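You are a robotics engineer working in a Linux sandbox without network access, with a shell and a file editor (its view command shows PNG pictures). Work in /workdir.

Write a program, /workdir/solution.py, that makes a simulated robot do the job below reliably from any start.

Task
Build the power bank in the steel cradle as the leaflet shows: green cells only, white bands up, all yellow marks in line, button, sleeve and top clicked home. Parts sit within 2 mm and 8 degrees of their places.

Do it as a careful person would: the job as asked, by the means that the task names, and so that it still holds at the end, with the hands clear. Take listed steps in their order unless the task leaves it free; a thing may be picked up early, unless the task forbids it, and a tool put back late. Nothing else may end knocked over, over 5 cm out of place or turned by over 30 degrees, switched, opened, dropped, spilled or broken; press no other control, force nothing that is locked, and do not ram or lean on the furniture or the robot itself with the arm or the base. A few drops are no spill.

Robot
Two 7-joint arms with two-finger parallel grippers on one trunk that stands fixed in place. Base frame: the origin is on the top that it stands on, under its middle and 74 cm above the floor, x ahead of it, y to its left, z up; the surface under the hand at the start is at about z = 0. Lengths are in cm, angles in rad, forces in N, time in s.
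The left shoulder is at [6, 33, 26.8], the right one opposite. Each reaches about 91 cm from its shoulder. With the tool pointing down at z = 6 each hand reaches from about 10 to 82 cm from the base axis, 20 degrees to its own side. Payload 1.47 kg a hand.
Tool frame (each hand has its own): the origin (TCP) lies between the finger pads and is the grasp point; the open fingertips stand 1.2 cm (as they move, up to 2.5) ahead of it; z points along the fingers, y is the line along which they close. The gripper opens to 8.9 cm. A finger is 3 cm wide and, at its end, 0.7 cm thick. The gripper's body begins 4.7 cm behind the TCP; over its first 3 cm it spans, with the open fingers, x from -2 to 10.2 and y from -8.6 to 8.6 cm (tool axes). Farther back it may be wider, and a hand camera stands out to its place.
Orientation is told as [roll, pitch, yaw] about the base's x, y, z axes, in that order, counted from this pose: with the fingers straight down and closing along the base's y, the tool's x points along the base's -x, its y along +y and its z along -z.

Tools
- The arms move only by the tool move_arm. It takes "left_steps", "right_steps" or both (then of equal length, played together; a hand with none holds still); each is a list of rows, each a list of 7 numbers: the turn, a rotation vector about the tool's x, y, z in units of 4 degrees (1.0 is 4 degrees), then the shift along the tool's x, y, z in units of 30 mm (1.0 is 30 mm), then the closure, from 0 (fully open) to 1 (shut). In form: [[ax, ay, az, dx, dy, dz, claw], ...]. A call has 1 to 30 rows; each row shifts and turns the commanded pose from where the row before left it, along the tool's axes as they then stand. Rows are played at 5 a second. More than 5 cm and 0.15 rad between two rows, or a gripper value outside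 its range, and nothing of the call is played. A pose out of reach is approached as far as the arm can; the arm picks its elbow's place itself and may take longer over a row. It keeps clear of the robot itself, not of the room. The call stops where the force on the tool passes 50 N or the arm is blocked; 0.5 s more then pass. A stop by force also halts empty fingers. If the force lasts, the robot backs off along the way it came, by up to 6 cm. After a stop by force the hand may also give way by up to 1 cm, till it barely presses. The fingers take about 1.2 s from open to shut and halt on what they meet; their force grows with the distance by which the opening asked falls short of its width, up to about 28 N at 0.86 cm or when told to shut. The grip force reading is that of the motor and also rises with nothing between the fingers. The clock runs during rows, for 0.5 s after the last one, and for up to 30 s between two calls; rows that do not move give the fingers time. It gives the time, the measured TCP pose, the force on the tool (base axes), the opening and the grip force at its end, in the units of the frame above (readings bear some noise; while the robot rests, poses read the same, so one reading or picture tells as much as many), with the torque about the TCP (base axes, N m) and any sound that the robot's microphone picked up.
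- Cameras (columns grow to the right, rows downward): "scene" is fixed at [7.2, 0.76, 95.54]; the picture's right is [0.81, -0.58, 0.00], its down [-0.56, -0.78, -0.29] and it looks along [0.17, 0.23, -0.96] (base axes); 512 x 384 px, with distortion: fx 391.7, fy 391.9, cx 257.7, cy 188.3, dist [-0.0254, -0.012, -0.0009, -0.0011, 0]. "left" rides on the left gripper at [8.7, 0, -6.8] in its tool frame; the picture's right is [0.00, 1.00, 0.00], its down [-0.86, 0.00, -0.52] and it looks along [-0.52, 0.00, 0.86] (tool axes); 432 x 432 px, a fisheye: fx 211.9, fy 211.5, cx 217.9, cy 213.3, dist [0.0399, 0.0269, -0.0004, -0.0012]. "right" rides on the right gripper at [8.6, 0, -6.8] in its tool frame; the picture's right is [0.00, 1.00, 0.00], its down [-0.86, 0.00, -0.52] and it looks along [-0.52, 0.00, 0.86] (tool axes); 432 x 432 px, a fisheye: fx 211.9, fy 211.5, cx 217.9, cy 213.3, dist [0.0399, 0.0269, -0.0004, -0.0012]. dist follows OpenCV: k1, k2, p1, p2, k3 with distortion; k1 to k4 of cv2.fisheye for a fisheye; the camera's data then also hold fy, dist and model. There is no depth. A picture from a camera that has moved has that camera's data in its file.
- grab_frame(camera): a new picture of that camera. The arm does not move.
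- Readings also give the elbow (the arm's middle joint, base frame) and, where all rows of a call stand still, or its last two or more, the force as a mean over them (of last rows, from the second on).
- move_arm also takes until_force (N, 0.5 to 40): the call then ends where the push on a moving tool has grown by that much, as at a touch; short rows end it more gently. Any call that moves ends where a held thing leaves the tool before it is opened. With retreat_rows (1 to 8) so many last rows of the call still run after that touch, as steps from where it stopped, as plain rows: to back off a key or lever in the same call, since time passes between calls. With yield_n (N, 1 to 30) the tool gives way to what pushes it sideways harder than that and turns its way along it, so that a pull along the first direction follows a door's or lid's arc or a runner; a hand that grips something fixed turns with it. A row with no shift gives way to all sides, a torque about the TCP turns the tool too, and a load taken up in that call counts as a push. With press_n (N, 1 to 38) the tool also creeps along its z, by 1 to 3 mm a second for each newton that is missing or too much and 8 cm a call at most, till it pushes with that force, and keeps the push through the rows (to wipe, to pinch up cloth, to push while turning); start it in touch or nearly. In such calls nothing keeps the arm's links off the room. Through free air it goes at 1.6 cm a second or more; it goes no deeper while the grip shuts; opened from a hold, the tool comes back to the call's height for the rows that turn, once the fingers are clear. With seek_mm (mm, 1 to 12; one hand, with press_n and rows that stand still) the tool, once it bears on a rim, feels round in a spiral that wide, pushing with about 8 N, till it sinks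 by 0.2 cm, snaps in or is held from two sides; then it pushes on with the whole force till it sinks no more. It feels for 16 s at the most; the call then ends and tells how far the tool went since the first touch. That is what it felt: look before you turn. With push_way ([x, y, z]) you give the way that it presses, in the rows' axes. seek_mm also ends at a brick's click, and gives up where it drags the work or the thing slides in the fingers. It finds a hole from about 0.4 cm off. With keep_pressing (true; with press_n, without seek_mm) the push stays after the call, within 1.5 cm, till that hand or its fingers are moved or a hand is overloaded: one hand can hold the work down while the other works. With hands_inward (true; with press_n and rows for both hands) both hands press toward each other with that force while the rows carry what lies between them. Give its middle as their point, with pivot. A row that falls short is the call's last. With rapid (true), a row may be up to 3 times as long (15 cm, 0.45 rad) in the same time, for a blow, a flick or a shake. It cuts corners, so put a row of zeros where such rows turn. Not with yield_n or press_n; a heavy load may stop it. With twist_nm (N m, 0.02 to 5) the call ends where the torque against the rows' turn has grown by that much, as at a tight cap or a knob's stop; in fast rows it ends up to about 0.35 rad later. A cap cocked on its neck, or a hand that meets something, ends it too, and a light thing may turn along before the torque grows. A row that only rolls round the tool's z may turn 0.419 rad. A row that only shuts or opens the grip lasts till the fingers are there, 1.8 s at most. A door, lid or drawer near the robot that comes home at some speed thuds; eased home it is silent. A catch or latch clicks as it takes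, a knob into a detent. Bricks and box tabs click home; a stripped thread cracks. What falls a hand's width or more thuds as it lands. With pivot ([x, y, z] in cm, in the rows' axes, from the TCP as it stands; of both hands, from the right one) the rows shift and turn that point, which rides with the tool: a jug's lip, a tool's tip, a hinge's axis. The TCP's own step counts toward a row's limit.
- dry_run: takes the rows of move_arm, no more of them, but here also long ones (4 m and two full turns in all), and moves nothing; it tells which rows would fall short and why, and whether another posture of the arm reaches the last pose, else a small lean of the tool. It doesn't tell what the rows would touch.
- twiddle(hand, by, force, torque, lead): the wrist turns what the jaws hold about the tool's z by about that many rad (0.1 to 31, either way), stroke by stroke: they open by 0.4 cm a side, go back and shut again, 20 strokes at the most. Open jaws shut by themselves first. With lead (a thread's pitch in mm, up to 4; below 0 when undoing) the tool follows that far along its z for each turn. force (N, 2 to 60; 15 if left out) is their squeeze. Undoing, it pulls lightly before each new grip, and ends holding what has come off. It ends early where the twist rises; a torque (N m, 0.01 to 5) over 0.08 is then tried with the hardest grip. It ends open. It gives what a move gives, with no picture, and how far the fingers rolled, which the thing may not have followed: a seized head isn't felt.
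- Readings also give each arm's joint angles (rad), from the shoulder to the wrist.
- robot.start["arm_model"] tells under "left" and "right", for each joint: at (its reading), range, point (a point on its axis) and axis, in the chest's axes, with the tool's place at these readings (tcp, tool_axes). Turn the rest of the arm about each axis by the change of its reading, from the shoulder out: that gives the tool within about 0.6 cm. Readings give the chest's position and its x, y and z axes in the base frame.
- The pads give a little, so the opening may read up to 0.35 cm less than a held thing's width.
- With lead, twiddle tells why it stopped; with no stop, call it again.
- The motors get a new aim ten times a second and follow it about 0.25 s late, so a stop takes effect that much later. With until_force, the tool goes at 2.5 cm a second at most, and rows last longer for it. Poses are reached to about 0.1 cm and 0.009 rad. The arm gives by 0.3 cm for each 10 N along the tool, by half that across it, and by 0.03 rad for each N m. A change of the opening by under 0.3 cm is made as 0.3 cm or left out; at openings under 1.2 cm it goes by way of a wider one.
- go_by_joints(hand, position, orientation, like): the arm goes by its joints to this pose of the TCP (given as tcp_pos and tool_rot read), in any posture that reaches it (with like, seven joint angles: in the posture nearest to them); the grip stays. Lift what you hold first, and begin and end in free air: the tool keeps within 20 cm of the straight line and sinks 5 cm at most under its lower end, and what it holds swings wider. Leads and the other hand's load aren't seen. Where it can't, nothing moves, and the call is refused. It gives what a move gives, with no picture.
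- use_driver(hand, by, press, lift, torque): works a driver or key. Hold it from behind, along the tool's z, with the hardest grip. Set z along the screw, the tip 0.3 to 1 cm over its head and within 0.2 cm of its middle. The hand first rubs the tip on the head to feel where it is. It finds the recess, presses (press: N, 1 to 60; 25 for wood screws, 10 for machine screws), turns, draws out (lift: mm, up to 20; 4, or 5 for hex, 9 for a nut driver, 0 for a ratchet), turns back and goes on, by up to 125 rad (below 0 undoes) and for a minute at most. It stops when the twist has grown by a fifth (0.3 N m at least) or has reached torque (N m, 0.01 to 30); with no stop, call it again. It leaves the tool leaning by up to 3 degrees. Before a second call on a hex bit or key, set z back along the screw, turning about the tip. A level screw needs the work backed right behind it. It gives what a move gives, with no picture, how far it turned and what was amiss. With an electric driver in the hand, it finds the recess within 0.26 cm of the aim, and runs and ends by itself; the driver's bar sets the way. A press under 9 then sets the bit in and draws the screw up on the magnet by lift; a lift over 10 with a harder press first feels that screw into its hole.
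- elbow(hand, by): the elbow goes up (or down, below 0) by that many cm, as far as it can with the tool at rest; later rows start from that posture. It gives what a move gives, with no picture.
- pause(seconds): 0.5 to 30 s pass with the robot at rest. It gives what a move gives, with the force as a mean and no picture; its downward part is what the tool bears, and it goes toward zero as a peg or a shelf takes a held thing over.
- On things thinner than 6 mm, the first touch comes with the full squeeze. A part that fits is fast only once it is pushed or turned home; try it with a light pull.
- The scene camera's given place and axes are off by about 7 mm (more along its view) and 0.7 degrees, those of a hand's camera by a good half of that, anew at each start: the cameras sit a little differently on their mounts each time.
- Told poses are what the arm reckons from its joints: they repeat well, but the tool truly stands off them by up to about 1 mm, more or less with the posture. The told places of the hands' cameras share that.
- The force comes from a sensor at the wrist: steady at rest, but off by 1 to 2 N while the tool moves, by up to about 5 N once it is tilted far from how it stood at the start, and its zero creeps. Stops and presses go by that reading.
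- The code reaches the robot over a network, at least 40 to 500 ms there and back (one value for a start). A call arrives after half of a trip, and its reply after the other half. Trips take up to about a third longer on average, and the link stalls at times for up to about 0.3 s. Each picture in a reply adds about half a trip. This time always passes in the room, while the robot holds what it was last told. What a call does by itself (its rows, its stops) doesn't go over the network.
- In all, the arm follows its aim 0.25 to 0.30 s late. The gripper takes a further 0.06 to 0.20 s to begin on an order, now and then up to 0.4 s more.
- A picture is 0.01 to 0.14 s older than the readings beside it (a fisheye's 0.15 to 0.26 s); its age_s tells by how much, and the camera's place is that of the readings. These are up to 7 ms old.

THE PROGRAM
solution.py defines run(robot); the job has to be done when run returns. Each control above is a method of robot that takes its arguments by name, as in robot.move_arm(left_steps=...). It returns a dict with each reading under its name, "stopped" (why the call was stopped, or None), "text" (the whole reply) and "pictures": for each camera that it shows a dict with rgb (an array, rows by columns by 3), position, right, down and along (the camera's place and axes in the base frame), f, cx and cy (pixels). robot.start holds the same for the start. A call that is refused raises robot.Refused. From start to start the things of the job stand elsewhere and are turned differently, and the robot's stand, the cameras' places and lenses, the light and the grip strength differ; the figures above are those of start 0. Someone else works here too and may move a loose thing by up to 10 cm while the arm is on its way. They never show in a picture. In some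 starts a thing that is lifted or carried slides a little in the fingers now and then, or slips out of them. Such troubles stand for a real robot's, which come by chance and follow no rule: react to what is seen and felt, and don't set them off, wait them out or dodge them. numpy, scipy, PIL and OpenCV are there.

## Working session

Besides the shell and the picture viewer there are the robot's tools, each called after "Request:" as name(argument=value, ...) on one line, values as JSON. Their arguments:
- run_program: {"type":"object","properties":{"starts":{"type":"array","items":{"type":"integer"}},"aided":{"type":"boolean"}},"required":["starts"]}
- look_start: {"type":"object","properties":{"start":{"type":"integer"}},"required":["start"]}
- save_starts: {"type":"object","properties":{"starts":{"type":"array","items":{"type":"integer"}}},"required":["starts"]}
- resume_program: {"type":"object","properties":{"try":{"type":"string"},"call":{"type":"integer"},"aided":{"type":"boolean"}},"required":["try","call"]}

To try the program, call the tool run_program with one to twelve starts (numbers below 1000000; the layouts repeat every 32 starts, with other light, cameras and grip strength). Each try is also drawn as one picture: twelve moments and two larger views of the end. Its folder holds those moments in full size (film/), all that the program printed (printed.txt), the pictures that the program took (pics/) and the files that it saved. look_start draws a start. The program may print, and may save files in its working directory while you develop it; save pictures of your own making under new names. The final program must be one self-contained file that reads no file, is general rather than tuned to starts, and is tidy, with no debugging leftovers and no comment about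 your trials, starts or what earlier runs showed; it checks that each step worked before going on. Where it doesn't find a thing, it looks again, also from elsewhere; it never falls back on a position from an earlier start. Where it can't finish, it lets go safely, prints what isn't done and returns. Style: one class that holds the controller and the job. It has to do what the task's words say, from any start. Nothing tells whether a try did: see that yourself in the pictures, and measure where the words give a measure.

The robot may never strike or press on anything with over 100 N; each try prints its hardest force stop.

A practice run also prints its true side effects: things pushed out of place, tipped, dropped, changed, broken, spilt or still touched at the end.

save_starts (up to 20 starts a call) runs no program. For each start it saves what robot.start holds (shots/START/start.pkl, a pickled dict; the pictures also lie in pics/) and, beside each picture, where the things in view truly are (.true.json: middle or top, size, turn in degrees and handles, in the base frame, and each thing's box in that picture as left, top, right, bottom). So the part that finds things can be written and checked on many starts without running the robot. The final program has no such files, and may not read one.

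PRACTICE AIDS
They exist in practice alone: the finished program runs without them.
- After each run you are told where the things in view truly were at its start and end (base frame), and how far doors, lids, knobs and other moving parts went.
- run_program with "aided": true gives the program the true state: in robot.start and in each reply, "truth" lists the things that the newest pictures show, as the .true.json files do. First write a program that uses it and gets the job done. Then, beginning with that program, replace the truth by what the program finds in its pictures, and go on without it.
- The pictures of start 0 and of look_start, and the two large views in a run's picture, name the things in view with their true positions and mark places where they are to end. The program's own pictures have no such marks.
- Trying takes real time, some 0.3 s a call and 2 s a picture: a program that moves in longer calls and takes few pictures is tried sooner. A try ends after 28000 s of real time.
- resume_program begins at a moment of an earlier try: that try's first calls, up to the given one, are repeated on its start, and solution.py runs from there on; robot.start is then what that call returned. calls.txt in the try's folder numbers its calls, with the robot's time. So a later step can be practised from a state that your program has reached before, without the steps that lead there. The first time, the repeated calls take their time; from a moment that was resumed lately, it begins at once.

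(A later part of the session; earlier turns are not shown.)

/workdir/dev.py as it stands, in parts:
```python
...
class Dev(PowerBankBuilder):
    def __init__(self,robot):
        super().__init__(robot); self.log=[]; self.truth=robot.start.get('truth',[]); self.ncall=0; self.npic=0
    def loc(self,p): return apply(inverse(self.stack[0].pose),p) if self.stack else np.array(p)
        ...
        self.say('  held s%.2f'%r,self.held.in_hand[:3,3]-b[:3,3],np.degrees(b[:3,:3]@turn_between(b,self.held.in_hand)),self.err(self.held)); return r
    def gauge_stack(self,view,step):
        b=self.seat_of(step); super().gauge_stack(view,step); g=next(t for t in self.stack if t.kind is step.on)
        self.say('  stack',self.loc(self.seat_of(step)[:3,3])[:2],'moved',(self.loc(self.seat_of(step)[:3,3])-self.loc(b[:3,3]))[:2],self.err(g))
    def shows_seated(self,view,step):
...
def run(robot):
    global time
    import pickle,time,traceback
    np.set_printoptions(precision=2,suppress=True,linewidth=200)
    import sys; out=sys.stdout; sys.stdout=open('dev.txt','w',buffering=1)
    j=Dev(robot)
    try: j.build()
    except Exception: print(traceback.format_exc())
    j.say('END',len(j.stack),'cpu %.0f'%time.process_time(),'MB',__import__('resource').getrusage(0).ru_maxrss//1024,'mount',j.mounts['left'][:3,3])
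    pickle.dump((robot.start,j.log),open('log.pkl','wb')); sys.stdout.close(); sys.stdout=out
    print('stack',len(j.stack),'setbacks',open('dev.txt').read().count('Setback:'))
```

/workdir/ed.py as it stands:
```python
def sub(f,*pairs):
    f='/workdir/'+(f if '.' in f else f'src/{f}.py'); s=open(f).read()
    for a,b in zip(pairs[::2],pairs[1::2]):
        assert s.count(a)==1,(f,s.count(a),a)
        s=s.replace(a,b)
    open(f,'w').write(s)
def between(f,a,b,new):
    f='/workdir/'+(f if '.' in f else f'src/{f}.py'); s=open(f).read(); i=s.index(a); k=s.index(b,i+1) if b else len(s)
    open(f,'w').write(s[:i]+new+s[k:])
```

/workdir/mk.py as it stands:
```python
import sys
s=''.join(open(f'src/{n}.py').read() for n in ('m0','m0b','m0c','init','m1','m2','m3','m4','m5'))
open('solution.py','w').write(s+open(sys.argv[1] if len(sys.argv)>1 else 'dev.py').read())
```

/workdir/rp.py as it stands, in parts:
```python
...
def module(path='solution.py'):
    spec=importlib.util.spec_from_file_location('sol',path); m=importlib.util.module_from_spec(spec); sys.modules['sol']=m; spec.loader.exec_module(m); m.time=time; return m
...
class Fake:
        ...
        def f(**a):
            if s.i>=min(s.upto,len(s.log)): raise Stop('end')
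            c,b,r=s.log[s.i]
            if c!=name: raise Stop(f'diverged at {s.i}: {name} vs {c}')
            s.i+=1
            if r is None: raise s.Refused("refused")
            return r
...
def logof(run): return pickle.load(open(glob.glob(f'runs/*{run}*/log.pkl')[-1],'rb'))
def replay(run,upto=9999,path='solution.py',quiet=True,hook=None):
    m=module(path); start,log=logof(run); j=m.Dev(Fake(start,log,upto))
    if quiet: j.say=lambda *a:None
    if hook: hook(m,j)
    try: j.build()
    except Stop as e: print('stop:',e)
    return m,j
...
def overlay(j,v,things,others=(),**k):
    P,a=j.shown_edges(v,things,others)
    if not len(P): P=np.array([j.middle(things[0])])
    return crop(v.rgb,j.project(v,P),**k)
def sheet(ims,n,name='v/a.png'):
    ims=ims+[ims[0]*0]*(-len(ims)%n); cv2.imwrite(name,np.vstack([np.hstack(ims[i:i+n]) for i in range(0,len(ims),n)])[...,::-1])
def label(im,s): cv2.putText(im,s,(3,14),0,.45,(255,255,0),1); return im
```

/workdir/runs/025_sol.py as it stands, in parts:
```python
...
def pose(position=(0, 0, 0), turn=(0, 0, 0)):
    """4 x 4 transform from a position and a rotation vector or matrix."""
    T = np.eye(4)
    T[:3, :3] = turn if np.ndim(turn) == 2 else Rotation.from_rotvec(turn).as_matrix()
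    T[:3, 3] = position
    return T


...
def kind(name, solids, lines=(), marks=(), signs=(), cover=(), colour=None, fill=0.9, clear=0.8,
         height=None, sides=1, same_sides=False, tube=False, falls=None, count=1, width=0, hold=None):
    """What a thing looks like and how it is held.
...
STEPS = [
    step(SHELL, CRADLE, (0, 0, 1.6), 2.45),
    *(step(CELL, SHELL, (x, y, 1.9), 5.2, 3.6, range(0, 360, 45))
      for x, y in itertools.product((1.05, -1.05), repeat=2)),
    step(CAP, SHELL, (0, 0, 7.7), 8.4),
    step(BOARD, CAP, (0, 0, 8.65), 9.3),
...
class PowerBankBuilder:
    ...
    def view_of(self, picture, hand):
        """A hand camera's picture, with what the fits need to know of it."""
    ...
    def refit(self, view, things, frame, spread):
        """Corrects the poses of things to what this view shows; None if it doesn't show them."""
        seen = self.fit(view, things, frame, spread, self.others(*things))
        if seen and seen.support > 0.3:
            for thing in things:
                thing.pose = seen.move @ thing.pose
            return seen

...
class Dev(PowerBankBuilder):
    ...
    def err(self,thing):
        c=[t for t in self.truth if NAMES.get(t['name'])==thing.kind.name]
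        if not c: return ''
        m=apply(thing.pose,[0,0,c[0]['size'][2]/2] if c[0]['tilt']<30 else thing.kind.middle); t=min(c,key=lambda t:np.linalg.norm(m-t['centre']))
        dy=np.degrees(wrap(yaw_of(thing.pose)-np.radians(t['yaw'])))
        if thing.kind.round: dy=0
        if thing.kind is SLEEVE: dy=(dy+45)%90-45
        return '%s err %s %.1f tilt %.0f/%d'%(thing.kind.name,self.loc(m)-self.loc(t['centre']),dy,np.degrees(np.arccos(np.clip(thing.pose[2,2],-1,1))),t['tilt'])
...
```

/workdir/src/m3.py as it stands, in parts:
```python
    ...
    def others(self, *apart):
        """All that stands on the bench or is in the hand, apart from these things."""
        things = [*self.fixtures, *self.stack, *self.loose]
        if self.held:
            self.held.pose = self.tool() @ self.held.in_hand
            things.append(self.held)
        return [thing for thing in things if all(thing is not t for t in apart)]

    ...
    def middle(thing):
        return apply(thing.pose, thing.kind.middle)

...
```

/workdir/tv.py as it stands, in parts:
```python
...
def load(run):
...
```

```bash
cd /workdir && cat tmp_f.py; awk -F'[][ ]' '{ if ($2>=381 && $2<=453) print }' runs/025_start2046/dev.txt | cut -c1-200 | head -50; tail -8 runs/025_start2046/dev.txt | cut -c1-200; python3 - <<'E'
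from rp import *
start,log=logof('025_start2046'); n=0
for c,a,r in log:
    if r: n+=1
    if r and 380<=n<=451 and c!='pause' and c!='grab_frame': print(n,c,np.array(r['left_tcp_pos']),np.array(r['left_joint angles']),r['left_opening'],[l for l in r['text'].split('\n') if 'heard' in l])
E
```

```text
from gaps import *
def show(run,lo,hi):
    m,j,log=setup(run); n=0; prev=None
    for c,a,r in log:
        if r: n+=1
        if lo<=n<=hi and r and c in('go_by_joints','move_arm'):
            h=a.get('hand') or ('left' if 'left_steps' in a else 'right'); o=m.OTHER[h]
            q=np.array(r[h+'_joint angles'])
            print(n,c,h,'t',r['t'],'q',q,'like',np.array(a.get('like',[])),'tcp',r[h+'_tcp_pos'],'elbow',r[h+'_elbow'])
            if prev is not None and c=='go_by_joints':
                q0=np.array(prev[h+'_joint angles'])
                for u in (0.25,0.5,0.75,1): print('      ',u,report(m,j,h,q0+(q-q0)*u,r[h+'_opening'],r[o+'_joint angles'],3))
            if 'leant' in r['text']: print('   ',[l for l in r['text'].split('\n') if 'leant' in l or 'hardest' in l])
        if r and 'left_joint angles' in r: prev=r
if __name__=='__main__': show(sys.argv[1],int(sys.argv[2]),int(sys.argv[3]))
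[381 t885 p68]   stack [-1.03 -1.03] moved [0.01 0.03] shell err [0.07 0.08 0.04] -1.1 tilt 0/0
[381 t885 p68]   DONE True cell err [ 0.02  0.05 -0.05] 0.0 tilt 0/0 sup 0.92 [-0.01  0.   -0.02 -0.    0.01 -0.  ] fill 0.50 0.81
[381 t885 p68]   turning left cap err [-0.    0.14  0.  ] 0.3 tilt 0/0 lean 65 -> 65 w 4.45 worth -2.2 room 0.6 q5 -0.1 cpu 12.7
[381 t885 p68]   turning right cap err [-0.    0.14  0.  ] 0.3 tilt 0/0 lean -30 -> -30 w 4.45 worth -6.0 room -0.7 q5 -1.3 cpu 17.4
[381 t885 p68] == take left cap err [-0.    0.14  0.  ] 0.3 tilt 0/0 [  4.31 -20.66   0.45] cost 4.4 room 0.6 tries 0
[382 t916 p68]   route 8 zmax 19 lean 65 cpu 9.1
[405 t965 p72]   held s0.75 [0.04 0.05 0.03] [-0.02 -0.15  0.07] cap err [-0.    0.12  0.02] 0.6 tilt 0/0
[406 t969 p72]   route 6 zmax 15 lean 76 cpu 8.3
[412 t988 p72]     go_by_joints  tcp [  6.62 -29.14  13.25] foot 12.05 F [ 0.6 -0.9  0.8] op 2.12 ['heard: thud', 'stopped (left hand): the held thing left the tool']
[413 t991 p72] LOSE cap [  4.23 -31.    12.11] 0 cap err [  0.21 -10.4   11.35] 130.9 tilt 84/0
[415 t994 p72]   route 4 zmax 17 lean 74 cpu 6.1
[423 t1021 p73] look_for 136 True [ 12.99 -29.27  14.98] lack ['cap'] n 5 cpu 21.2
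[423 t1021 p73]   route 3 zmax 15 lean 22 cpu 0.8
[427 t1043 p74] look_for 117 True [ 12.07 -26.19  14.99] lack ['cap'] n 6 cpu 15.8
[427 t1043 p74]   route 6 zmax 46 lean 60 cpu 11.6
[439 t1087 p75] look_for 65 True [  6.07 -10.05  15.04] lack [] n 6 cpu 28.5
[439 t1087 p75]   route 5 zmax 45 lean 54 cpu 16.0
[446 t1128 p75]   route 3 zmax 44 lean 37 cpu 0.7
[451 t1134 p76] LOSE cap [ -8.43 -25.22   0.45] 1 cap err [0.09 7.15 0.01] 88.8 tilt 0/0
[451 t1134 p76] look_for 8 True [  7.08 -30.36  15.  ] lack [] n 5 cpu 31.7
[451 t1134 p76]   turning left cap err [0.05 0.03 0.01] 0.3 tilt 0/0 lean 10 -> 10 w 4.45 worth -2.9 room 0.0 q5 2.3 cpu 27.7
[451 t1134 p76]   turning NONE right cap err [0.05 0.03 0.01] 0.3 tilt 0/0 [ -8.48 -32.35   0.45] cpu 9.9
[451 t1134 p76] == take left cap err [0.05 0.03 0.01] 0.3 tilt 0/0 [ -8.48 -32.35   0.45] cost 6.9 room 0.0 tries 0
[452 t1165 p76]   route None  cpu 23.5
[452 t1165 p76]   turning left cap err [0.05 0.03 0.01] 0.3 tilt 0/0 lean -10 -> -10 w 4.45 worth -3.0 room 0.0 q5 2.2 cpu 14.1
[452 t1165 p76]   turning NONE right cap err [0.05 0.03 0.01] 0.3 tilt 0/0 [ -8.48 -32.35   0.45] cpu 7.5
[452 t1165 p76] == take left cap err [0.05 0.03 0.01] 0.3 tilt 0/0 [ -8.48 -32.35   0.45] cost 6.9 room 0.0 tries 0
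[453 t1196 p76]   route None  cpu 36.8
[453 t1196 p76]   turning left cap err [0.05 0.03 0.01] 0.3 tilt 0/0 lean 10 -> 10 w 4.45 worth -3.3 room -0.3 q5 2.5 cpu 21.5
[453 t1196 p76]   turning NONE right cap err [0.05 0.03 0.01] 0.3 tilt 0/0 [ -8.48 -32.35   0.45] cpu 8.1
[453 t1196 p76] == take left cap err [0.05 0.03 0.01] 0.3 tilt 0/0 [ -8.48 -32.35   0.45] cost 8.5 room -0.3 tries 0
[496 t1829 p80]   route None  cpu 55.7
Setback: there is no free route for the arm.
Gave up: the cap could not be put in. Not done: cap, board, button, sleeve, top.
[496 t1829 p80]   route None  cpu 49.5
[497 t1864 p80]     move_arm  tcp [ -9.72 -32.72   3.19] foot 0.09 F [ 1.3 -0.5  0.2] op 4.45 ['stopped in row 24 (left hand): touch']
[498 t1865 p80]     move_arm  tcp [ -9.72 -32.75   3.18] foot 0.08 F [ 1.3 -0.7  1.1] op 4.45 ['stopped in row 2 (left hand): touch']
[500 t1869 p80]   route None  cpu 45.0
[500 t1869 p80] END 6 cpu 3137 MB 875 mount [-0.06  0.14  0.17]
382 move_arm [21.55 27.95 15.41] [ 1.97  0.99 -2.28  2.79 -2.41 -1.25 -0.13] 5.8 []
383 go_by_joints [36.73 -1.29 19.47] [ 2.22  0.44 -1.8   2.37 -1.78 -0.7  -0.51] 5.8 []
384 go_by_joints [40.12 -5.47 16.72] [ 2.14  0.11 -1.43  2.4  -1.47 -0.01 -0.96] 5.8 []
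385 go_by_joints [36.91 -3.72 16.  ] [ 2.2  -0.15 -1.22  2.44 -1.17  0.61 -1.38] 5.8 []
386 go_by_joints [31.73  5.05 14.88] [ 2.15 -0.34 -1.04  2.48 -0.88  1.1  -1.8 ] 5.8 []
387 go_by_joints [22.47 15.03 16.81] [ 2.12 -0.52 -0.91  2.52 -0.59  1.58 -2.25] 5.8 []
388 go_by_joints [ 7.52 17.39 14.96] [ 2.01 -0.58 -0.59  2.73 -0.17  1.49 -1.06] 5.8 []
389 go_by_joints [-3.25 22.69 13.13] [ 1.94 -0.67 -0.3   2.94  0.23  1.39  0.15] 5.8 []
390 go_by_joints [-7.31 25.77 10.86] [ 2.14 -0.53 -0.13  2.95  0.36  1.29  0.43] 5.8 []
391 go_by_joints [-5.45 21.86 12.22] [ 2.4  -0.47 -0.15  2.8   0.04  1.33  1.18] 5.8 []
392 go_by_joints [-7.22 15.29 14.89] [ 2.71 -0.4  -0.24  2.65 -0.32  1.36  1.96] 5.8 []
393 go_by_joints [ 0.07 21.06 11.04] [ 2.81  0.14 -0.5   2.54 -0.11  1.6   3.01] 5.8 []
396 move_arm [ 0.07 21.04  4.48] [ 2.73  0.38 -0.4   2.52 -0.04  1.4   2.97] 5.8 []
399 move_arm [ 0.1  21.06  2.45] [ 2.72  0.45 -0.38  2.51 -0.02  1.34  2.96] 5.8 []
402 move_arm [ 0.1  21.04  2.46] [ 2.72  0.44 -0.38  2.51 -0.02  1.33  2.96] 5.8 []
403 move_arm [ 0.1  21.06  2.46] [ 2.71  0.44 -0.38  2.51 -0.02  1.33  2.96] 4.45 []
406 move_arm [ 0.06 21.11 11.31] [ 2.71  0.13 -0.4   2.54 -0.12  1.61  3.03] 4.45 []
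407 go_by_joints [-6.45 15.38 14.75] [ 2.64 -0.4  -0.21  2.65 -0.29  1.36  1.84] 4.45 []
408 go_by_joints [-4.18 22.11 15.07] [ 2.18 -0.79 -0.27  2.9   0.11  1.41  1.09] 4.45 []
409 go_by_joints [-4.74 23.03 14.21] [ 1.7  -0.43 -0.04  2.83  0.41  1.52  0.12] 4.45 []
410 go_by_joints [-9.04 19.27 15.46] [ 1.08 -0.05  0.32  2.76  0.76  1.65 -0.93] 4.45 []
411 go_by_joints [-7.44 22.57 13.62] [ 1.13 -0.09  0.39  2.77  0.62  1.61 -0.82] 4.45 []
412 go_by_joints [-6.45 20.32 13.26] [ 0.87 -0.17  0.52  2.8   0.69  1.59 -1.23] 2.12 ['heard: thud']
414 move_arm [-6.48 20.33 13.27] [ 0.87 -0.17  0.52  2.8   0.68  1.59 -1.23] 5.96 []
415 move_arm [-6.5  20.35 13.96] [ 0.87 -0.2   0.52  2.8   0.69  1.62 -1.22] 5.96 []
416 go_by_joints [-4.45 22.49 13.36] [ 0.4  -0.    0.99  2.73  0.51  1.63 -1.19] 5.96 []
417 go_by_joints [-2.77 21.67 14.86] [-0.17  0.23  1.56  2.66  0.31  1.63 -1.13] 5.96 []
418 go_by_joints [ 0.6  18.09 17.53] [-0.62  0.44  2.02  2.59  0.12  1.64 -1.08] 5.96 []
419 go_by_joints [-0.87 19.36 15.01] [-0.7   0.69  2.34  2.77 -0.08  1.46 -0.81] 5.96 []
420 go_by_joints [-2.83 16.85 14.22] [-0.63  1.05  2.51  2.95 -0.37  1.28 -0.41] 5.96 []
421 go_by_joints [-6.58 13.94 15.02] [-0.46  0.94  2.6   2.91 -0.47  1.15 -0.58] 5.96 []
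424 go_by_joints [-7.17 21.02 13.94] [-0.35  0.76  2.56  2.84 -0.18  1.31  1.06] 5.96 []
425 go_by_joints [-3.41 14.93 15.01] [-0.53  1.12  2.57  2.97 -0.53  1.27  1.72] 5.96 []
428 go_by_joints [ 2.35 11.19 28.91] [-0.74  0.77  2.62  2.39 -0.2   1.71  1.14] 5.96 []
429 go_by_joints [22.98  8.48 45.61] [-0.89  0.38  2.65  1.87 -0.85  2.24  1.26] 5.96 []
430 go_by_joints [14.81 -3.63 26.08] [-0.53  0.23  2.08  2.03 -0.34  1.54  1.35] 5.96 []
431 go_by_joints [ 15.96 -14.32  19.01] [-0.33  0.07  1.64  2.21  0.19  0.81  1.39] 5.96 []
432 go_by_joints [ 36.   -13.36  23.94] [-0.06 -0.1   1.13  2.38  0.72  0.07  1.45] 5.96 []
433 go_by_joints [ 34.14 -10.29  28.81] [ 0.49 -0.25  0.7   2.54  0.94 -0.17  0.67] 5.96 []
434 go_by_joints [32.12 -3.39 31.14] [ 1.   -0.39  0.35  2.63  1.47 -0.42 -0.39] 5.96 []
435 go_by_joints [28.37  5.06 25.48] [ 1.55 -0.53 -0.07  2.75  1.88 -0.67 -1.35] 5.96 []
436 go_by_joints [19.74 14.95 15.21] [ 2.11 -0.65 -0.49  2.87  2.25 -0.92 -2.28] 5.96 []
437 go_by_joints [12.66 20.88 15.04] [ 2.46 -1.02 -0.75  2.87  2.48 -1.23 -2.44] 5.96 []
440 go_by_joints [20.61  1.45 16.42] [ 2.4  -0.8  -0.89  2.77  1.79 -0.69 -2.14] 5.96 []
441 go_by_joints [ 21.8  -11.13  21.62] [ 2.43 -0.68 -1.09  2.7   0.96 -0.27 -1.71] 5.96 []
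442 go_by_joints [ 19.39 -12.55  18.93] [ 2.44 -0.54 -1.27  2.6   0.28  0.19 -1.43] 5.96 []
443 go_by_joints [25.81 -1.97 10.35] [ 2.42 -0.35 -1.43  2.52 -0.39  0.65 -1.15] 5.96 []
444 go_by_joints [19.3  -3.54 21.86] [ 2.55 -0.59 -1.13  2.25 -0.57  1.29 -0.85] 5.96 []
445 go_by_joints [21.77  1.53 35.67] [ 2.76 -0.92 -0.86  1.98 -0.81  1.97 -0.51] 5.96 []
446 go_by_joints [30.93 13.05 44.05] [ 2.38 -0.86 -0.7   1.8  -0.81  2.2  -0.58] 5.96 []
447 go_by_joints [22.79 17.89 42.37] [ 2.36 -0.85 -0.45  2.09 -0.76  2.39 -0.72] 5.96 []
448 go_by_joints [ 6.59 13.01 28.23] [ 2.61 -1.01 -0.42  2.54 -0.55  1.85 -0.94] 5.96 []
449 go_by_joints [-7.63 19.81 15.01] [ 2.64 -1.1  -0.28  3.02 -0.27  1.22 -1.32] 5.96 []
```

View /workdir/runs/025_start2046/film.png

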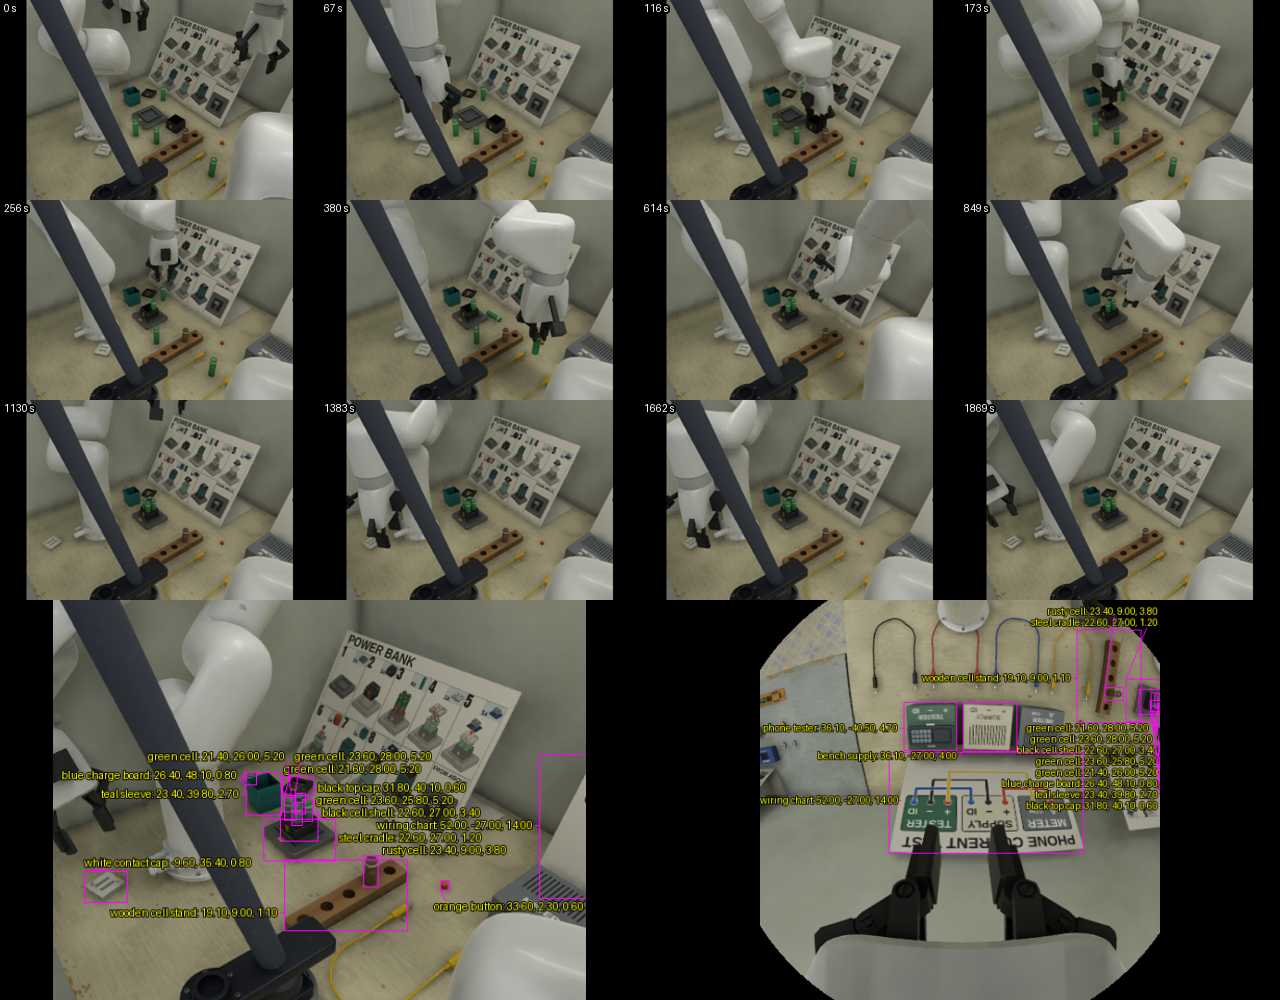

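```bash
cd /workdir && awk -F'[][ ]' '{ if ($2>=286 && $2<=425) print }' runs/025_start2016/dev.txt | grep -v route | cut -c1-170; echo; awk -F'[][ ]' '{ if ($2>=290 && $2<=440) print }' runs/025_start2034/dev.txt | grep -v route | cut -c1-170
```

```text
[288 t747 p60]   stack [-0.01 -0.  ] moved [0.04 0.01] shell err [0.04 0.06 0.01] 0.2 tilt 0/0
[288 t747 p60]   DONE True cap err [0.05 0.08 0.01] -0.5 tilt 0/0 sup 0.83 [-0.    0.   -0.    0.02  0.01 -0.  ] fill 0.36 1.00
[290 t753 p60] HAND right
[294 t761 p61] look_for 11 True [ 8.11 -7.98 15.03] lack [] n 4 cpu 3.9
[297 t771 p62] look_for 11 True [ 8.04 -7.96 21.05] lack [] n 4 cpu 3.7
[300 t778 p63] look_for 11 True [ 8.05  0.04 20.99] lack [] n 4 cpu 3.5
[300 t778 p63] == take right board err [ 0.05  0.08 -0.05] 0.3 tilt 0/0 [ -2.94 -11.08   0.75] cost 3.0 room 0.5 tries 2
[314 t807 p67]   held s0.61 [-0.01  0.12 -0.  ] [-0.01 -0.04  0.22] board err [-0.06  0.06 -0.05] 0.1 tilt 0/0
[320 t818 p68]   held s0.69 [-0.06  0.05 -0.02] [ 0.01  0.84 -0.07] board err [-0.16 -0.03 -0.  ] -0.1 tilt 1/0
[320 t818 p68]   stack [-0.16  0.01] moved [-0.23 -0.03] cap err [-0.18  0.04  0.01] -0.2 tilt 0/0
[324 t827 p69]   held s0.73 [-0.01  0.01  0.04] [ 0.02  0.14 -0.07] board err [-0.23  0.03 -0.03] -0.3 tilt 0/1
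[324 t827 p69]   stack [-0.18  0.  ] moved [-0.02 -0.01] cap err [-0.2   0.03  0.01] 0.2 tilt 0/0
[326 t836 p69]     move_arm  tcp [-0.44  0.73 11.81] foot 8.72 F [ 0.  -0.4  1.1] op 2.6 ["right joints allow a turn about the tool's z of: [5.411, -1.222]", 'stopped in 
[327 t838 p69]     move_arm  tcp [-0.44  0.7  11.82] foot 8.72 F [-0.2 -0.2  1.1] op 2.6 ["right joints allow a turn about the tool's z of: [5.411, -1.222]", 'stopped in 
[332 t845 p70]   stack [-0.13  0.03] moved [0.05 0.03] cap err [-0.05  0.07  0.02] -0.5 tilt 0/0
[332 t845 p70]   DONE True board err [-0.15  0.09 -0.09] -0.3 tilt 0/0 sup 0.73 [-0.01 -0.    0.02  0.   -0.01  0.  ] fill 1.00 1.00
[335 t860 p70] HAND left
[335 t860 p70] == take left button err [ 0.09  0.03 -0.05] 0.0 tilt 0/0 [-17.08   1.52   0.54] cost 1.1 room 3.8 tries 2
[350 t888 p74]   held s0.41 [0.01 0.01 0.  ] [-0.   -0.    0.01] button err [-0.06 -0.04 -0.05] 0.0 tilt 0/0
[356 t898 p75]   held s0.85 [-0.02  0.03  0.08] [ 0.   -0.27  0.03] button err [ 0.06  0.02 -0.14] 0.0 tilt 0/0
[356 t898 p75]   stack [-0.24 -0.69] moved [-0.1   0.04] board err [-0.25  0.13 -0.09] -0.2 tilt 0/0
[360 t908 p76]   held s0.80 [-0.02  0.01  0.01] [-0.   -0.23  0.01] button err [ 0.05  0.07 -0.15] 0.0 tilt 0/0
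[360 t908 p76]   stack [-0.28 -0.72] moved [-0.01 -0.01] board err [-0.26  0.12 -0.09] -0.6 tilt 0/0
[362 t917 p76]     move_arm  tcp [-0.38 -1.67 12.33] foot 9.57 F [ 0.  -0.4  1.3] op 1.2 ['stopped in row 8 (left hand): touch']
[363 t919 p76]     move_arm  tcp [-0.36 -1.66 12.32] foot 9.56 F [ 0.2 -0.2  1.6] op 1.2 ['stopped in row 4 (left hand): touch']
[364 t922 p76]     move_arm {'press_n': 9} tcp [-0.29 -1.55 12.25] foot 9.50 F [-0.6  0.3 10. ] op 1.2 []
[365 t924 p76]     move_arm {'press_n': 15} tcp [-0.27 -1.64 11.87] foot 9.11 F [ 0.5 -1.1  4.3] op 1.2 ['heard: snap']
[366 t926 p76]     move_arm {'press_n': 1.5} tcp [-0.31 -1.72 11.88] foot 9.12 F [ 0.2 -0.6  1. ] op 1.2 []
[371 t934 p77]   stack [-0.34 -0.68] moved [-0.04  0.04] board err [-0.19  0.06 -0.09] -1.1 tilt 0/0
[371 t934 p77]   DONE False button err [-0.2   0.08 -0.05] 0.0 tilt 0/0 sup 0.15 [ 0.    0.   -0.04 -0.   -0.   -0.  ] fill 1.00 0.71
[374 t944 p78] look_for 1 True [15.6  -8.82 20.96] lack [] n 2 cpu 3.6
[374 t944 p78]   stack [-0.07 -0.68] moved [0.3  0.01] board err [ 0.1   0.07 -0.1 ] -0.2 tilt 0/0
[374 t944 p78]   DONE True button err [ 0.13  0.06 -0.06] 0.0 tilt 0/0 sup 0.93 [-0.   -0.   -0.1   0.   -0.01 -0.  ] fill 1.00 1.00
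[374 t944 p78] == take left sleeve err [0.09 0.06 0.  ] -0.5 tilt 0/0 [  6.32 -18.15   2.7 ] cost 4.4 room 1.8 tries 2
[393 t991 p82]   held s0.80 [-0.    0.06  0.  ] [ 0.03  0.   -0.09] sleeve err [-0.05  0.02 -0.  ] 0.5 tilt 0/0
[403 t1015 p83]   held s0.80 [ 0.01 -0.05 -0.01] [ 0.11 -0.11 -0.11] sleeve err [ 0.08 -0.05 -0.03] -0.2 tilt 0/0
[403 t1015 p83]   stack [0.01 0.02] moved [ 0.11 -0.08] cap err [ 0.2  -0.02  0.  ] -0.5 tilt 0/0
[407 t1022 p84]   held s0.79 [-0.05 -0.03  0.01] [ 0.04 -0.06  0.11] sleeve err [ 0.04 -0.01  0.02] 0.3 tilt 0/0
[407 t1022 p84]   stack [-0.02  0.01] moved [-0.03 -0.01] cap err [ 0.17 -0.03  0.  ] -0.4 tilt 0/0
[409 t1032 p84]     move_arm  tcp [ 0.   -0.04 10.71] foot 4.97 F [-0.2  0.  -0.4] op 5.0 ['stopped in row 25 (left hand): touch']
[410 t1034 p84]     move_arm  tcp [-0.01  0.01 10.07] foot 4.33 F [-0.7  0.   1.1] op 5.0 ['stopped in row 7 (left hand): touch']
[411 t1036 p84]     move_arm  tcp [-0.01  0.01 10.07] foot 4.33 F [-0.5  0.1  1.1] op 5.0 ['stopped in row 3 (left hand): touch']
[416 t1046 p84]     move_arm  tcp [ 0.09  0.06 12.1 ]  F [-0.2  0.2  1.4] op 4.2 ['stopped in row 13 (left hand): touch']
[417 t1048 p84]     move_arm  tcp [ 0.07  0.05 12.1 ]  F [-0.1  0.1  1.3] op 4.2 ['stopped in row 3 (left hand): touch']
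[418 t1050 p84]     move_arm {'press_n': 9} tcp [ 0.1   0.1  12.05]  F [-0.5  0.4  8.5] op 4.24 []
[419 t1053 p84]     move_arm {'press_n': 15} tcp [ 0.1   0.13 12.  ]  F [-1.1  1.4 15.8] op 4.32 []
[420 t1056 p84]     move_arm {'press_n': 21} tcp [ 0.1   0.18 11.96]  F [-0.7  0.1 20.9] op 4.4 []
[421 t1058 p84]     move_arm {'press_n': 27} tcp [ 0.08  0.17 11.84]  F [ 0.1  0.6 26.4] op 4.48 ['heard: snap']
[422 t1060 p84]     move_arm {'press_n': 1.5} tcp [ 0.   -0.16 12.02]  F [0.4 0.  1.2] op 4.2 ['stopped in row 4 (left hand): the held thing left the tool']

[291 t737 p53]     move_arm  tcp [-0.08  0.12 10.22] foot 7.72 F [-0.2  0.   1.2] op 4.46 ['stopped in row 12 (left hand): touch']
[292 t738 p53]     move_arm  tcp [-0.15  0.08 10.23] foot 7.73 F [ 0.2 -0.3  1. ] op 4.46 ['stopped in row 3 (left hand): touch']
[297 t744 p54]   stack [-0.09  0.02] moved [-0.05  0.  ] shell err [-0.06 -0.08 -0.01] 0.6 tilt 0/0
[297 t744 p54]   DONE True cap err [-0.07 -0.08 -0.  ] -0.5 tilt 0/0 sup 0.77 [-0.   -0.01  0.   -0.01  0.01  0.  ] fill 0.31 1.00
[297 t744 p54] == take left board err [ 0.13 -0.05 -0.05] -0.1 tilt 0/0 [-13.02  -7.4    0.75] cost 1.1 room 2.6 tries 2
[308 t768 p57] LOSE board [-13.07  -7.42   0.75] 8 board err [ 0.07 -0.05 -0.05] -0.5 tilt 0/0
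[312 t779 p58] look_for 101 True [-8.91 -8.83 15.04] lack ['board'] n 4 cpu 5.4
[315 t788 p59] look_for 37 True [-16.97 -21.8   14.96] lack [] n 4 cpu 4.2
[315 t788 p59] == take left board err [ 0.07 -0.15 -0.05] 0.2 tilt 0/0 [-13.07  -7.52   0.75] cost 1.9 room 2.6 tries 2
[332 t825 p63]   held s0.75 [-0.01  0.02  0.01] [-0.   -0.06  0.03] board err [ 0.13 -0.09 -0.07] -0.0 tilt 0/0
[340 t838 p64]   held s0.78 [-0.06 -0.08 -0.  ] [ 0.01 -0.94 -0.03] board err [ 0.01 -0.12  0.04] -0.4 tilt 1/0
[340 t838 p64]   stack [0.01 0.01] moved [ 0.1  -0.02] cap err [ 0.03 -0.09  0.  ] 0.1 tilt 0/0
[344 t846 p65]   held s0.63 [-0.02  0.02  0.01] [-0.02 -0.85  0.11] board err [ 0.02 -0.07 -0.05] 0.1 tilt 1/1
[344 t846 p65]   stack [-0.   -0.03] moved [-0.   -0.02] cap err [ 0.03 -0.12  0.  ] -0.4 tilt 0/0
[346 t854 p65]     move_arm  tcp [-0.44  0.85 11.81] foot 8.72 F [ 0.1 -0.5  1. ] op 2.61 ['stopped in row 11 (left hand): touch']
[347 t856 p65]     move_arm  tcp [-0.41  0.78 11.79] foot 8.70 F [ 0.3 -0.1  1.1] op 2.61 ['stopped in row 3 (left hand): touch']
[352 t861 p66]   stack [0.01 0.  ] moved [0.03 0.04] cap err [ 0.06 -0.08 -0.  ] -0.5 tilt 0/0
[352 t861 p66]   DONE True board err [ 0.07 -0.11 -0.11] -0.6 tilt 0/0 sup 0.73 [ 0.01 -0.   -0.03  0.    0.02 -0.  ] fill 1.00 1.00
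[352 t861 p66] == take left button err [ 0.05 -0.13 -0.05] 0.0 tilt 0/0 [-5.2  -7.74  0.55] cost 1.9 room 1.4 tries 2
[366 t891 p70]   held s0.88 [-0.04 -0.01 -0.  ] [-0.   -0.01 -0.02] button err [ 0.08 -0.11 -0.05] 0.0 tilt 0/0
[373 t902 p71]   held s0.62 [-0.01  0.02 -0.08] [0.   0.05 0.02] button err [-0.   -0.01  0.05] 0.0 tilt 0/1
[373 t902 p71]   stack [ 0.02 -0.74] moved [0.01 0.03] board err [ 0.07 -0.08 -0.11] -0.5 tilt 0/0
[377 t908 p72]   held s0.79 [-0.02  0.04  0.03] [-0.   -0.19  0.04] button err [ 0.03  0.03 -0.05] 0.0 tilt 0/0
[377 t908 p72]   stack [ 0.03 -0.73] moved [0. 0.] board err [ 0.08 -0.08 -0.1 ] -0.5 tilt 0/0
[379 t914 p72]     move_arm  tcp [-0.04 -1.66 12.09] foot 9.33 F [ 0.3 -0.1  0.8] op 1.19 ['stopped in row 10 (left hand): touch']
[380 t916 p72]     move_arm  tcp [-0.04 -1.64 12.08] foot 9.33 F [ 0.2 -0.2  1.7] op 1.19 ['stopped in row 4 (left hand): touch']
[381 t918 p72]     move_arm {'press_n': 9} tcp [-0.08 -1.6  11.94] foot 9.19 F [-0.7 -0.5  8.2] op 1.19 ['heard: snap']
[382 t920 p72]     move_arm {'press_n': 1.5} tcp [-0.07 -1.75 12.  ] foot 9.24 F [ 0.2 -0.5  1. ] op 1.19 []
[387 t926 p73]   stack [ 0.11 -0.79] moved [ 0.08 -0.06] board err [ 0.35 -0.04 -0.1 ] 0.8 tilt 0/0
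[387 t926 p73]   DONE False button err [ 0.36 -0.02 -0.05] 0.0 tilt 0/0 sup 0.28 [ 0.   -0.01 -0.03 -0.01 -0.   -0.  ] fill 1.00 0.76
[391 t935 p74] look_for 1 True [-15.84  -8.83  21.02] lack [] n 2 cpu 3.0
[391 t935 p74]   stack [-0.21 -0.8 ] moved [-0.32  0.  ] board err [ 0.04 -0.03 -0.12] 0.6 tilt 0/0
[391 t935 p74]   DONE True button err [ 0.04  0.   -0.07] 0.0 tilt 0/0 sup 0.63 [ 0.   -0.   -0.02  0.01 -0.01 -0.  ] fill 1.00 0.91
[391 t935 p74] == take left sleeve err [ 0.08 -0.12 -0.  ] 0.6 tilt 0/0 [  9.54 -10.99   2.7 ] cost 4.0 room 2.5 tries 2
[411 t978 p78]   held s0.81 [-0.    0.06 -0.01] [ 0.04  0.07 -0.1 ] sleeve err [ 0.01 -0.05  0.01] 0.5 tilt 0/0
[423 t1002 p79]   held s0.82 [ 0.03 -0.01 -0.02] [ 0.02 -0.17 -0.2 ] sleeve err [-0.04 -0.07 -0.02] 0.5 tilt 0/0
[423 t1002 p79]   stack [-0.14 -0.07] moved [ 0.09 -0.03] cap err [ 0.03 -0.13 -0.  ] 0.7 tilt 0/0
[427 t1008 p80]   held s0.87 [ 0.01 -0.02  0.01] [-0.02  0.16  0.01] sleeve err [ 0.05 -0.12  0.01] -0.0 tilt 0/0
[427 t1008 p80]   stack [-0.11 -0.04] moved [0.02 0.04] cap err [ 0.05 -0.09 -0.  ] 0.8 tilt 0/0
[429 t1018 p80]     move_arm  tcp [-0.1  -0.05 10.04] foot 4.29 F [ 0.3 -0.7  1.2] op 5.02 ['stopped in row 30 (left hand): touch']
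[430 t1019 p80]     move_arm  tcp [-0.11 -0.01 10.04] foot 4.29 F [ 0.3 -0.7  1.1] op 5.02 ['stopped in row 3 (left hand): touch']
[435 t1028 p80]     move_arm  tcp [-0.16  0.04 12.08]  F [ 0.  -0.6  1.3] op 4.19 ['stopped in row 13 (left hand): touch']
[436 t1030 p80]     move_arm  tcp [-0.11 -0.01 12.08]  F [ 0.1 -0.9  1.3] op 4.19 ['stopped in row 3 (left hand): touch']
[437 t1032 p80]     move_arm {'press_n': 9} tcp [-0.14  0.06 12.03]  F [-0.8 -1.2 10.4] op 4.22 []
[438 t1034 p80]     move_arm {'press_n': 15} tcp [-0.14  0.14 12.  ]  F [-0.8 -0.9 15. ] op 4.32 []
[439 t1037 p80]     move_arm {'press_n': 21} tcp [-0.14  0.24 11.95]  F [ 0.  -1.3 20.3] op 4.36 []
[440 t1039 p80]     move_arm {'press_n': 27} tcp [-0.11  0.17 11.85]  F [-0.6  1.2 26.3] op 4.39 ['heard: snap']
```

```bash
cd /workdir && python3 - <<'E'
from ed import *
sub('dev.py','''    def gauge_stack(self,view,step):
''','''    def gauge_stack(self,view,step):
        self.dumps.append(dict(n=self.npic,hand=view.hand,mount=self.mounts[view.hand].copy(),step=[s is step for s in STEPS].index(True),stack=[(t.kind.name,t.pose.copy(),t.seat) for t in self.stack],others=[(t.kind.name,t.pose.copy()) for t in self.others(*self.stack)],robot=view.robot))
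''','self.log=[];','self.log=[]; self.dumps=[];',"    pickle.dump((robot.start,j.log)","    pickle.dump(j.dumps,open('dumps.pkl','wb')); pickle.dump((robot.start,j.log)")
E
python3 mk.py; cat > tmp_p.py <<'E'
from rp import *
run=sys.argv[1]
m,j=replay(run,int(sys.argv[2]))
pickle.dump(j.dumps,open(f'runs/{run}/dumps.pkl','wb')); print(run,len(j.dumps),j.ncall)
E
(python3 tmp_p.py 025_start2016 430 > /tmp/a.txt 2>&1 &  python3 tmp_p.py 025_start2034 440 > /tmp/b.txt 2>&1; wait); tail -n 3 /tmp/a.txt /tmp/b.txt
```

```text
==> /tmp/a.txt <==
stop: end
025_start2016 28 428

==> /tmp/b.txt <==
Setback: the board is not where it was.
stop: end
025_start2034 27 436
```

```bash
cd /workdir && cat > gs.py <<'E'
from rp import *
m=module()
K={k.name:k for k in m.PARTS+[m.BENCH,m.LEAFLET,m.CRADLE]}
def cases(run):
    start,log=logof(run); j=m.Dev(Fake(start,log,0)); j.say=lambda *a:None
    pics=[r for c,a,r in log if c=='grab_frame']
    for d in pickle.load(open(f'runs/{run}/dumps.pkl','rb')):
        r=pics[d['n']-1]; j.hand=d['hand']; j.mounts[j.hand]=d['mount']; j.truth=r['truth']
        v=j.view_of(r['pictures'][j.hand],j.hand); v.robot=d['robot']
        def reset(d=d):
            j.stack=[m.Record(kind=K[n],pose=T.copy(),seat=s,sightings=[]) for n,T,s in d['stack']]
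            j.fixtures=[m.Record(kind=K[n],pose=T) for n,T in d['others']]
        reset(); yield j,v,m.STEPS[d['step']],d,reset
if __name__=='__main__':
  ims=[]
  for run in sys.argv[1:]:
    for j,v,step,d,reset in cases(run):
        if d['step']<5: continue
        out=[]
        for off in [(0,0),(.25,0),(-.25,0),(0,.25),(0,-.25)]:
            reset(); sh=m.pose(j.stack[0].pose[:3,:2]@off)
            for t in j.stack[1:]: t.pose=sh@t.pose
            g=next(t for t in j.stack if t.kind is step.on)
            s=j.refit(v,j.stack[1:],m.pose(j.middle(g)),[0.1,0.1,0.02,0.002,0.002,0.02])
            e=j.err(g).split('[')[1].split()[:2] if j.err(g) else '??'
            out.append('%.2f(%s,%s)'%(s.support if s else 0,e[0],e[1]))
            if off==(0,0) and (run[-4:],d['n']) in [('2016',75),('2016',76),('2016',77),('2016',78),('2034',72),('2034',73),('2034',74),('2016',83)]: ims.append(label(overlay(j,v,j.stack[1:],j.fixtures,size=360),str(d['n'])))
        print(run[-4:],d['n'],step.kind.name,s and s.count,*out)
  sheet(ims,4)
E
python3 gs.py 025_start2016 025_start2034
```

```text
2016 58 cap None 0.62(0.03,0.05) 0.37(0.22,0.04) 0.50(-0.19,0.05) 0.00(0.04,0.27) 0.00(0.04,-0.23)
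2016 59 cap None 0.61(0.01,0.05) 0.44(0.23,0.05) 0.50(-0.22,0.06) 0.00(0.02,0.3) 0.00(0.02,-0.2)
2016 60 cap 290 0.61(0.04,0.06) 0.61(0.06,0.06) 0.00(-0.25,0.05) 0.40(0.04,0.34) 0.55(0.04,0.03)
2016 68 board 254 0.73(-0.16,0.04) 0.48(0.23,0.04) 0.73(-0.19,0.03) 0.40(-0.09,0.32) 0.52(-0.15,-0.21)
2016 69 board 255 0.59(-0.21,0.03) 0.37(0.13,0.06) 0.53(-0.24,0.03) 0.53(-0.19,0.11) 0.38(-0.22,-0.23)
2016 70 board 386 0.61(-0.05,0.07) 0.60(-0.04,0.07) 0.37(-0.35,0.07) 0.62(-0.05,0.09) 0.46(-0.05,-0.26)
2016 75 button 361 0.44(-0.25,0.12) 0.61(0.05,0.13) 0.44(-0.26,0.12) 0.00(-0.15,0.34) 0.33(-0.25,-0.21)
2016 76 button 309 0.46(-0.26,0.13) 0.65(0.03,0.13) 0.37(-0.6,0.13) 0.00(-0.25,0.38) 0.35(-0.27,-0.22)
2016 77 button None 0.45(-0.19,0.06) 0.67(0.11,0.06) 0.38(-0.3,0.06) 0.00(-0.16,0.27) 0.00(-0.16,-0.23)
2016 78 button 537 0.47(0.09,0.08) 0.60(0.27,0.08) 0.32(-0.44,0.09) 0.34(0.02,0.23) 0.34(-0.03,-0.19)
2016 83 sleeve 210 0.55(0.17,-0.02) 0.64(0.2,-0.03) 0.33(-0.23,0.06) 0.41(0.16,0.29) 0.58(0.17,-0.04)
2016 84 sleeve 175 0.63(0.17,-0.03) 0.35(0.53,-0.01) 0.41(-0.04,-0.04) 0.59(0.17,0.16) 0.53(0.17,-0.17)
2016 85 sleeve 301 0.75(0.04,-0.03) 0.70(0.06,-0.03) 0.46(-0.13,-0.02) 0.40(0.03,0.24) 0.75(0.04,-0.03)
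2034 52 cap 302 0.66(-0.02,-0.09) 0.55(0.22,-0.08) 0.47(-0.23,-0.08) 0.39(-0.02,0.17) 0.39(-0.01,-0.26)
2034 53 cap 250 0.69(-0.01,-0.08) 0.46(0.21,-0.08) 0.40(-0.23,-0.08) 0.48(0.01,0.07) 0.48(0.01,-0.32)
2034 54 cap 297 0.67(-0.06,-0.08) 0.41(0.25,-0.08) 0.67(-0.08,-0.08) 0.43(-0.07,0.21) 0.43(-0.07,-0.3)
2034 64 board 258 0.62(0.02,-0.1) 0.60(0.03,-0.09) 0.40(-0.26,-0.1) 0.36(0.02,0.16) 0.39(0.04,-0.45)
2034 65 board None 0.45(0.02,-0.12) 0.00(0.28,-0.09) 0.44(-0.05,-0.12) 0.46(0.03,-0.03) 0.00(0.03,-0.34)
2034 66 board 380 0.61(0.06,-0.09) 0.45(0.13,-0.09) 0.40(-0.24,-0.09) 0.55(0.06,-0.03) 0.45(0.06,-0.39)
2034 71 button 366 0.56(0.07,-0.08) 0.39(0.35,-0.08) 0.39(-0.23,-0.08) 0.46(0.06,0.22) 0.37(0.07,-0.4)
2034 72 button 309 0.63(0.08,-0.08) 0.38(0.36,-0.08) 0.43(-0.21,-0.08) 0.50(0.08,0.25) 0.50(0.09,-0.21)
2034 73 button 361 0.40(0.35,-0.04) 0.38(0.44,-0.04) 0.59(0.07,-0.04) 0.00(0.28,0.27) 0.61(0.1,-0.05)
2034 74 button 525 0.47(0.05,-0.03) 0.35(0.45,-0.02) 0.48(0.,-0.03) 0.34(0.34,0.14) 0.39(0.05,-0.23)
2034 79 sleeve 209 0.62(0.03,-0.12) 0.49(0.3,-0.12) 0.39(-0.44,-0.11) 0.50(0.03,0.17) 0.53(0.03,-0.34)
2034 80 sleeve 177 0.59(0.06,-0.09) 0.48(0.35,-0.05) 0.34(-0.16,-0.09) 0.48(0.05,0.07) 0.51(0.06,-0.31)
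```

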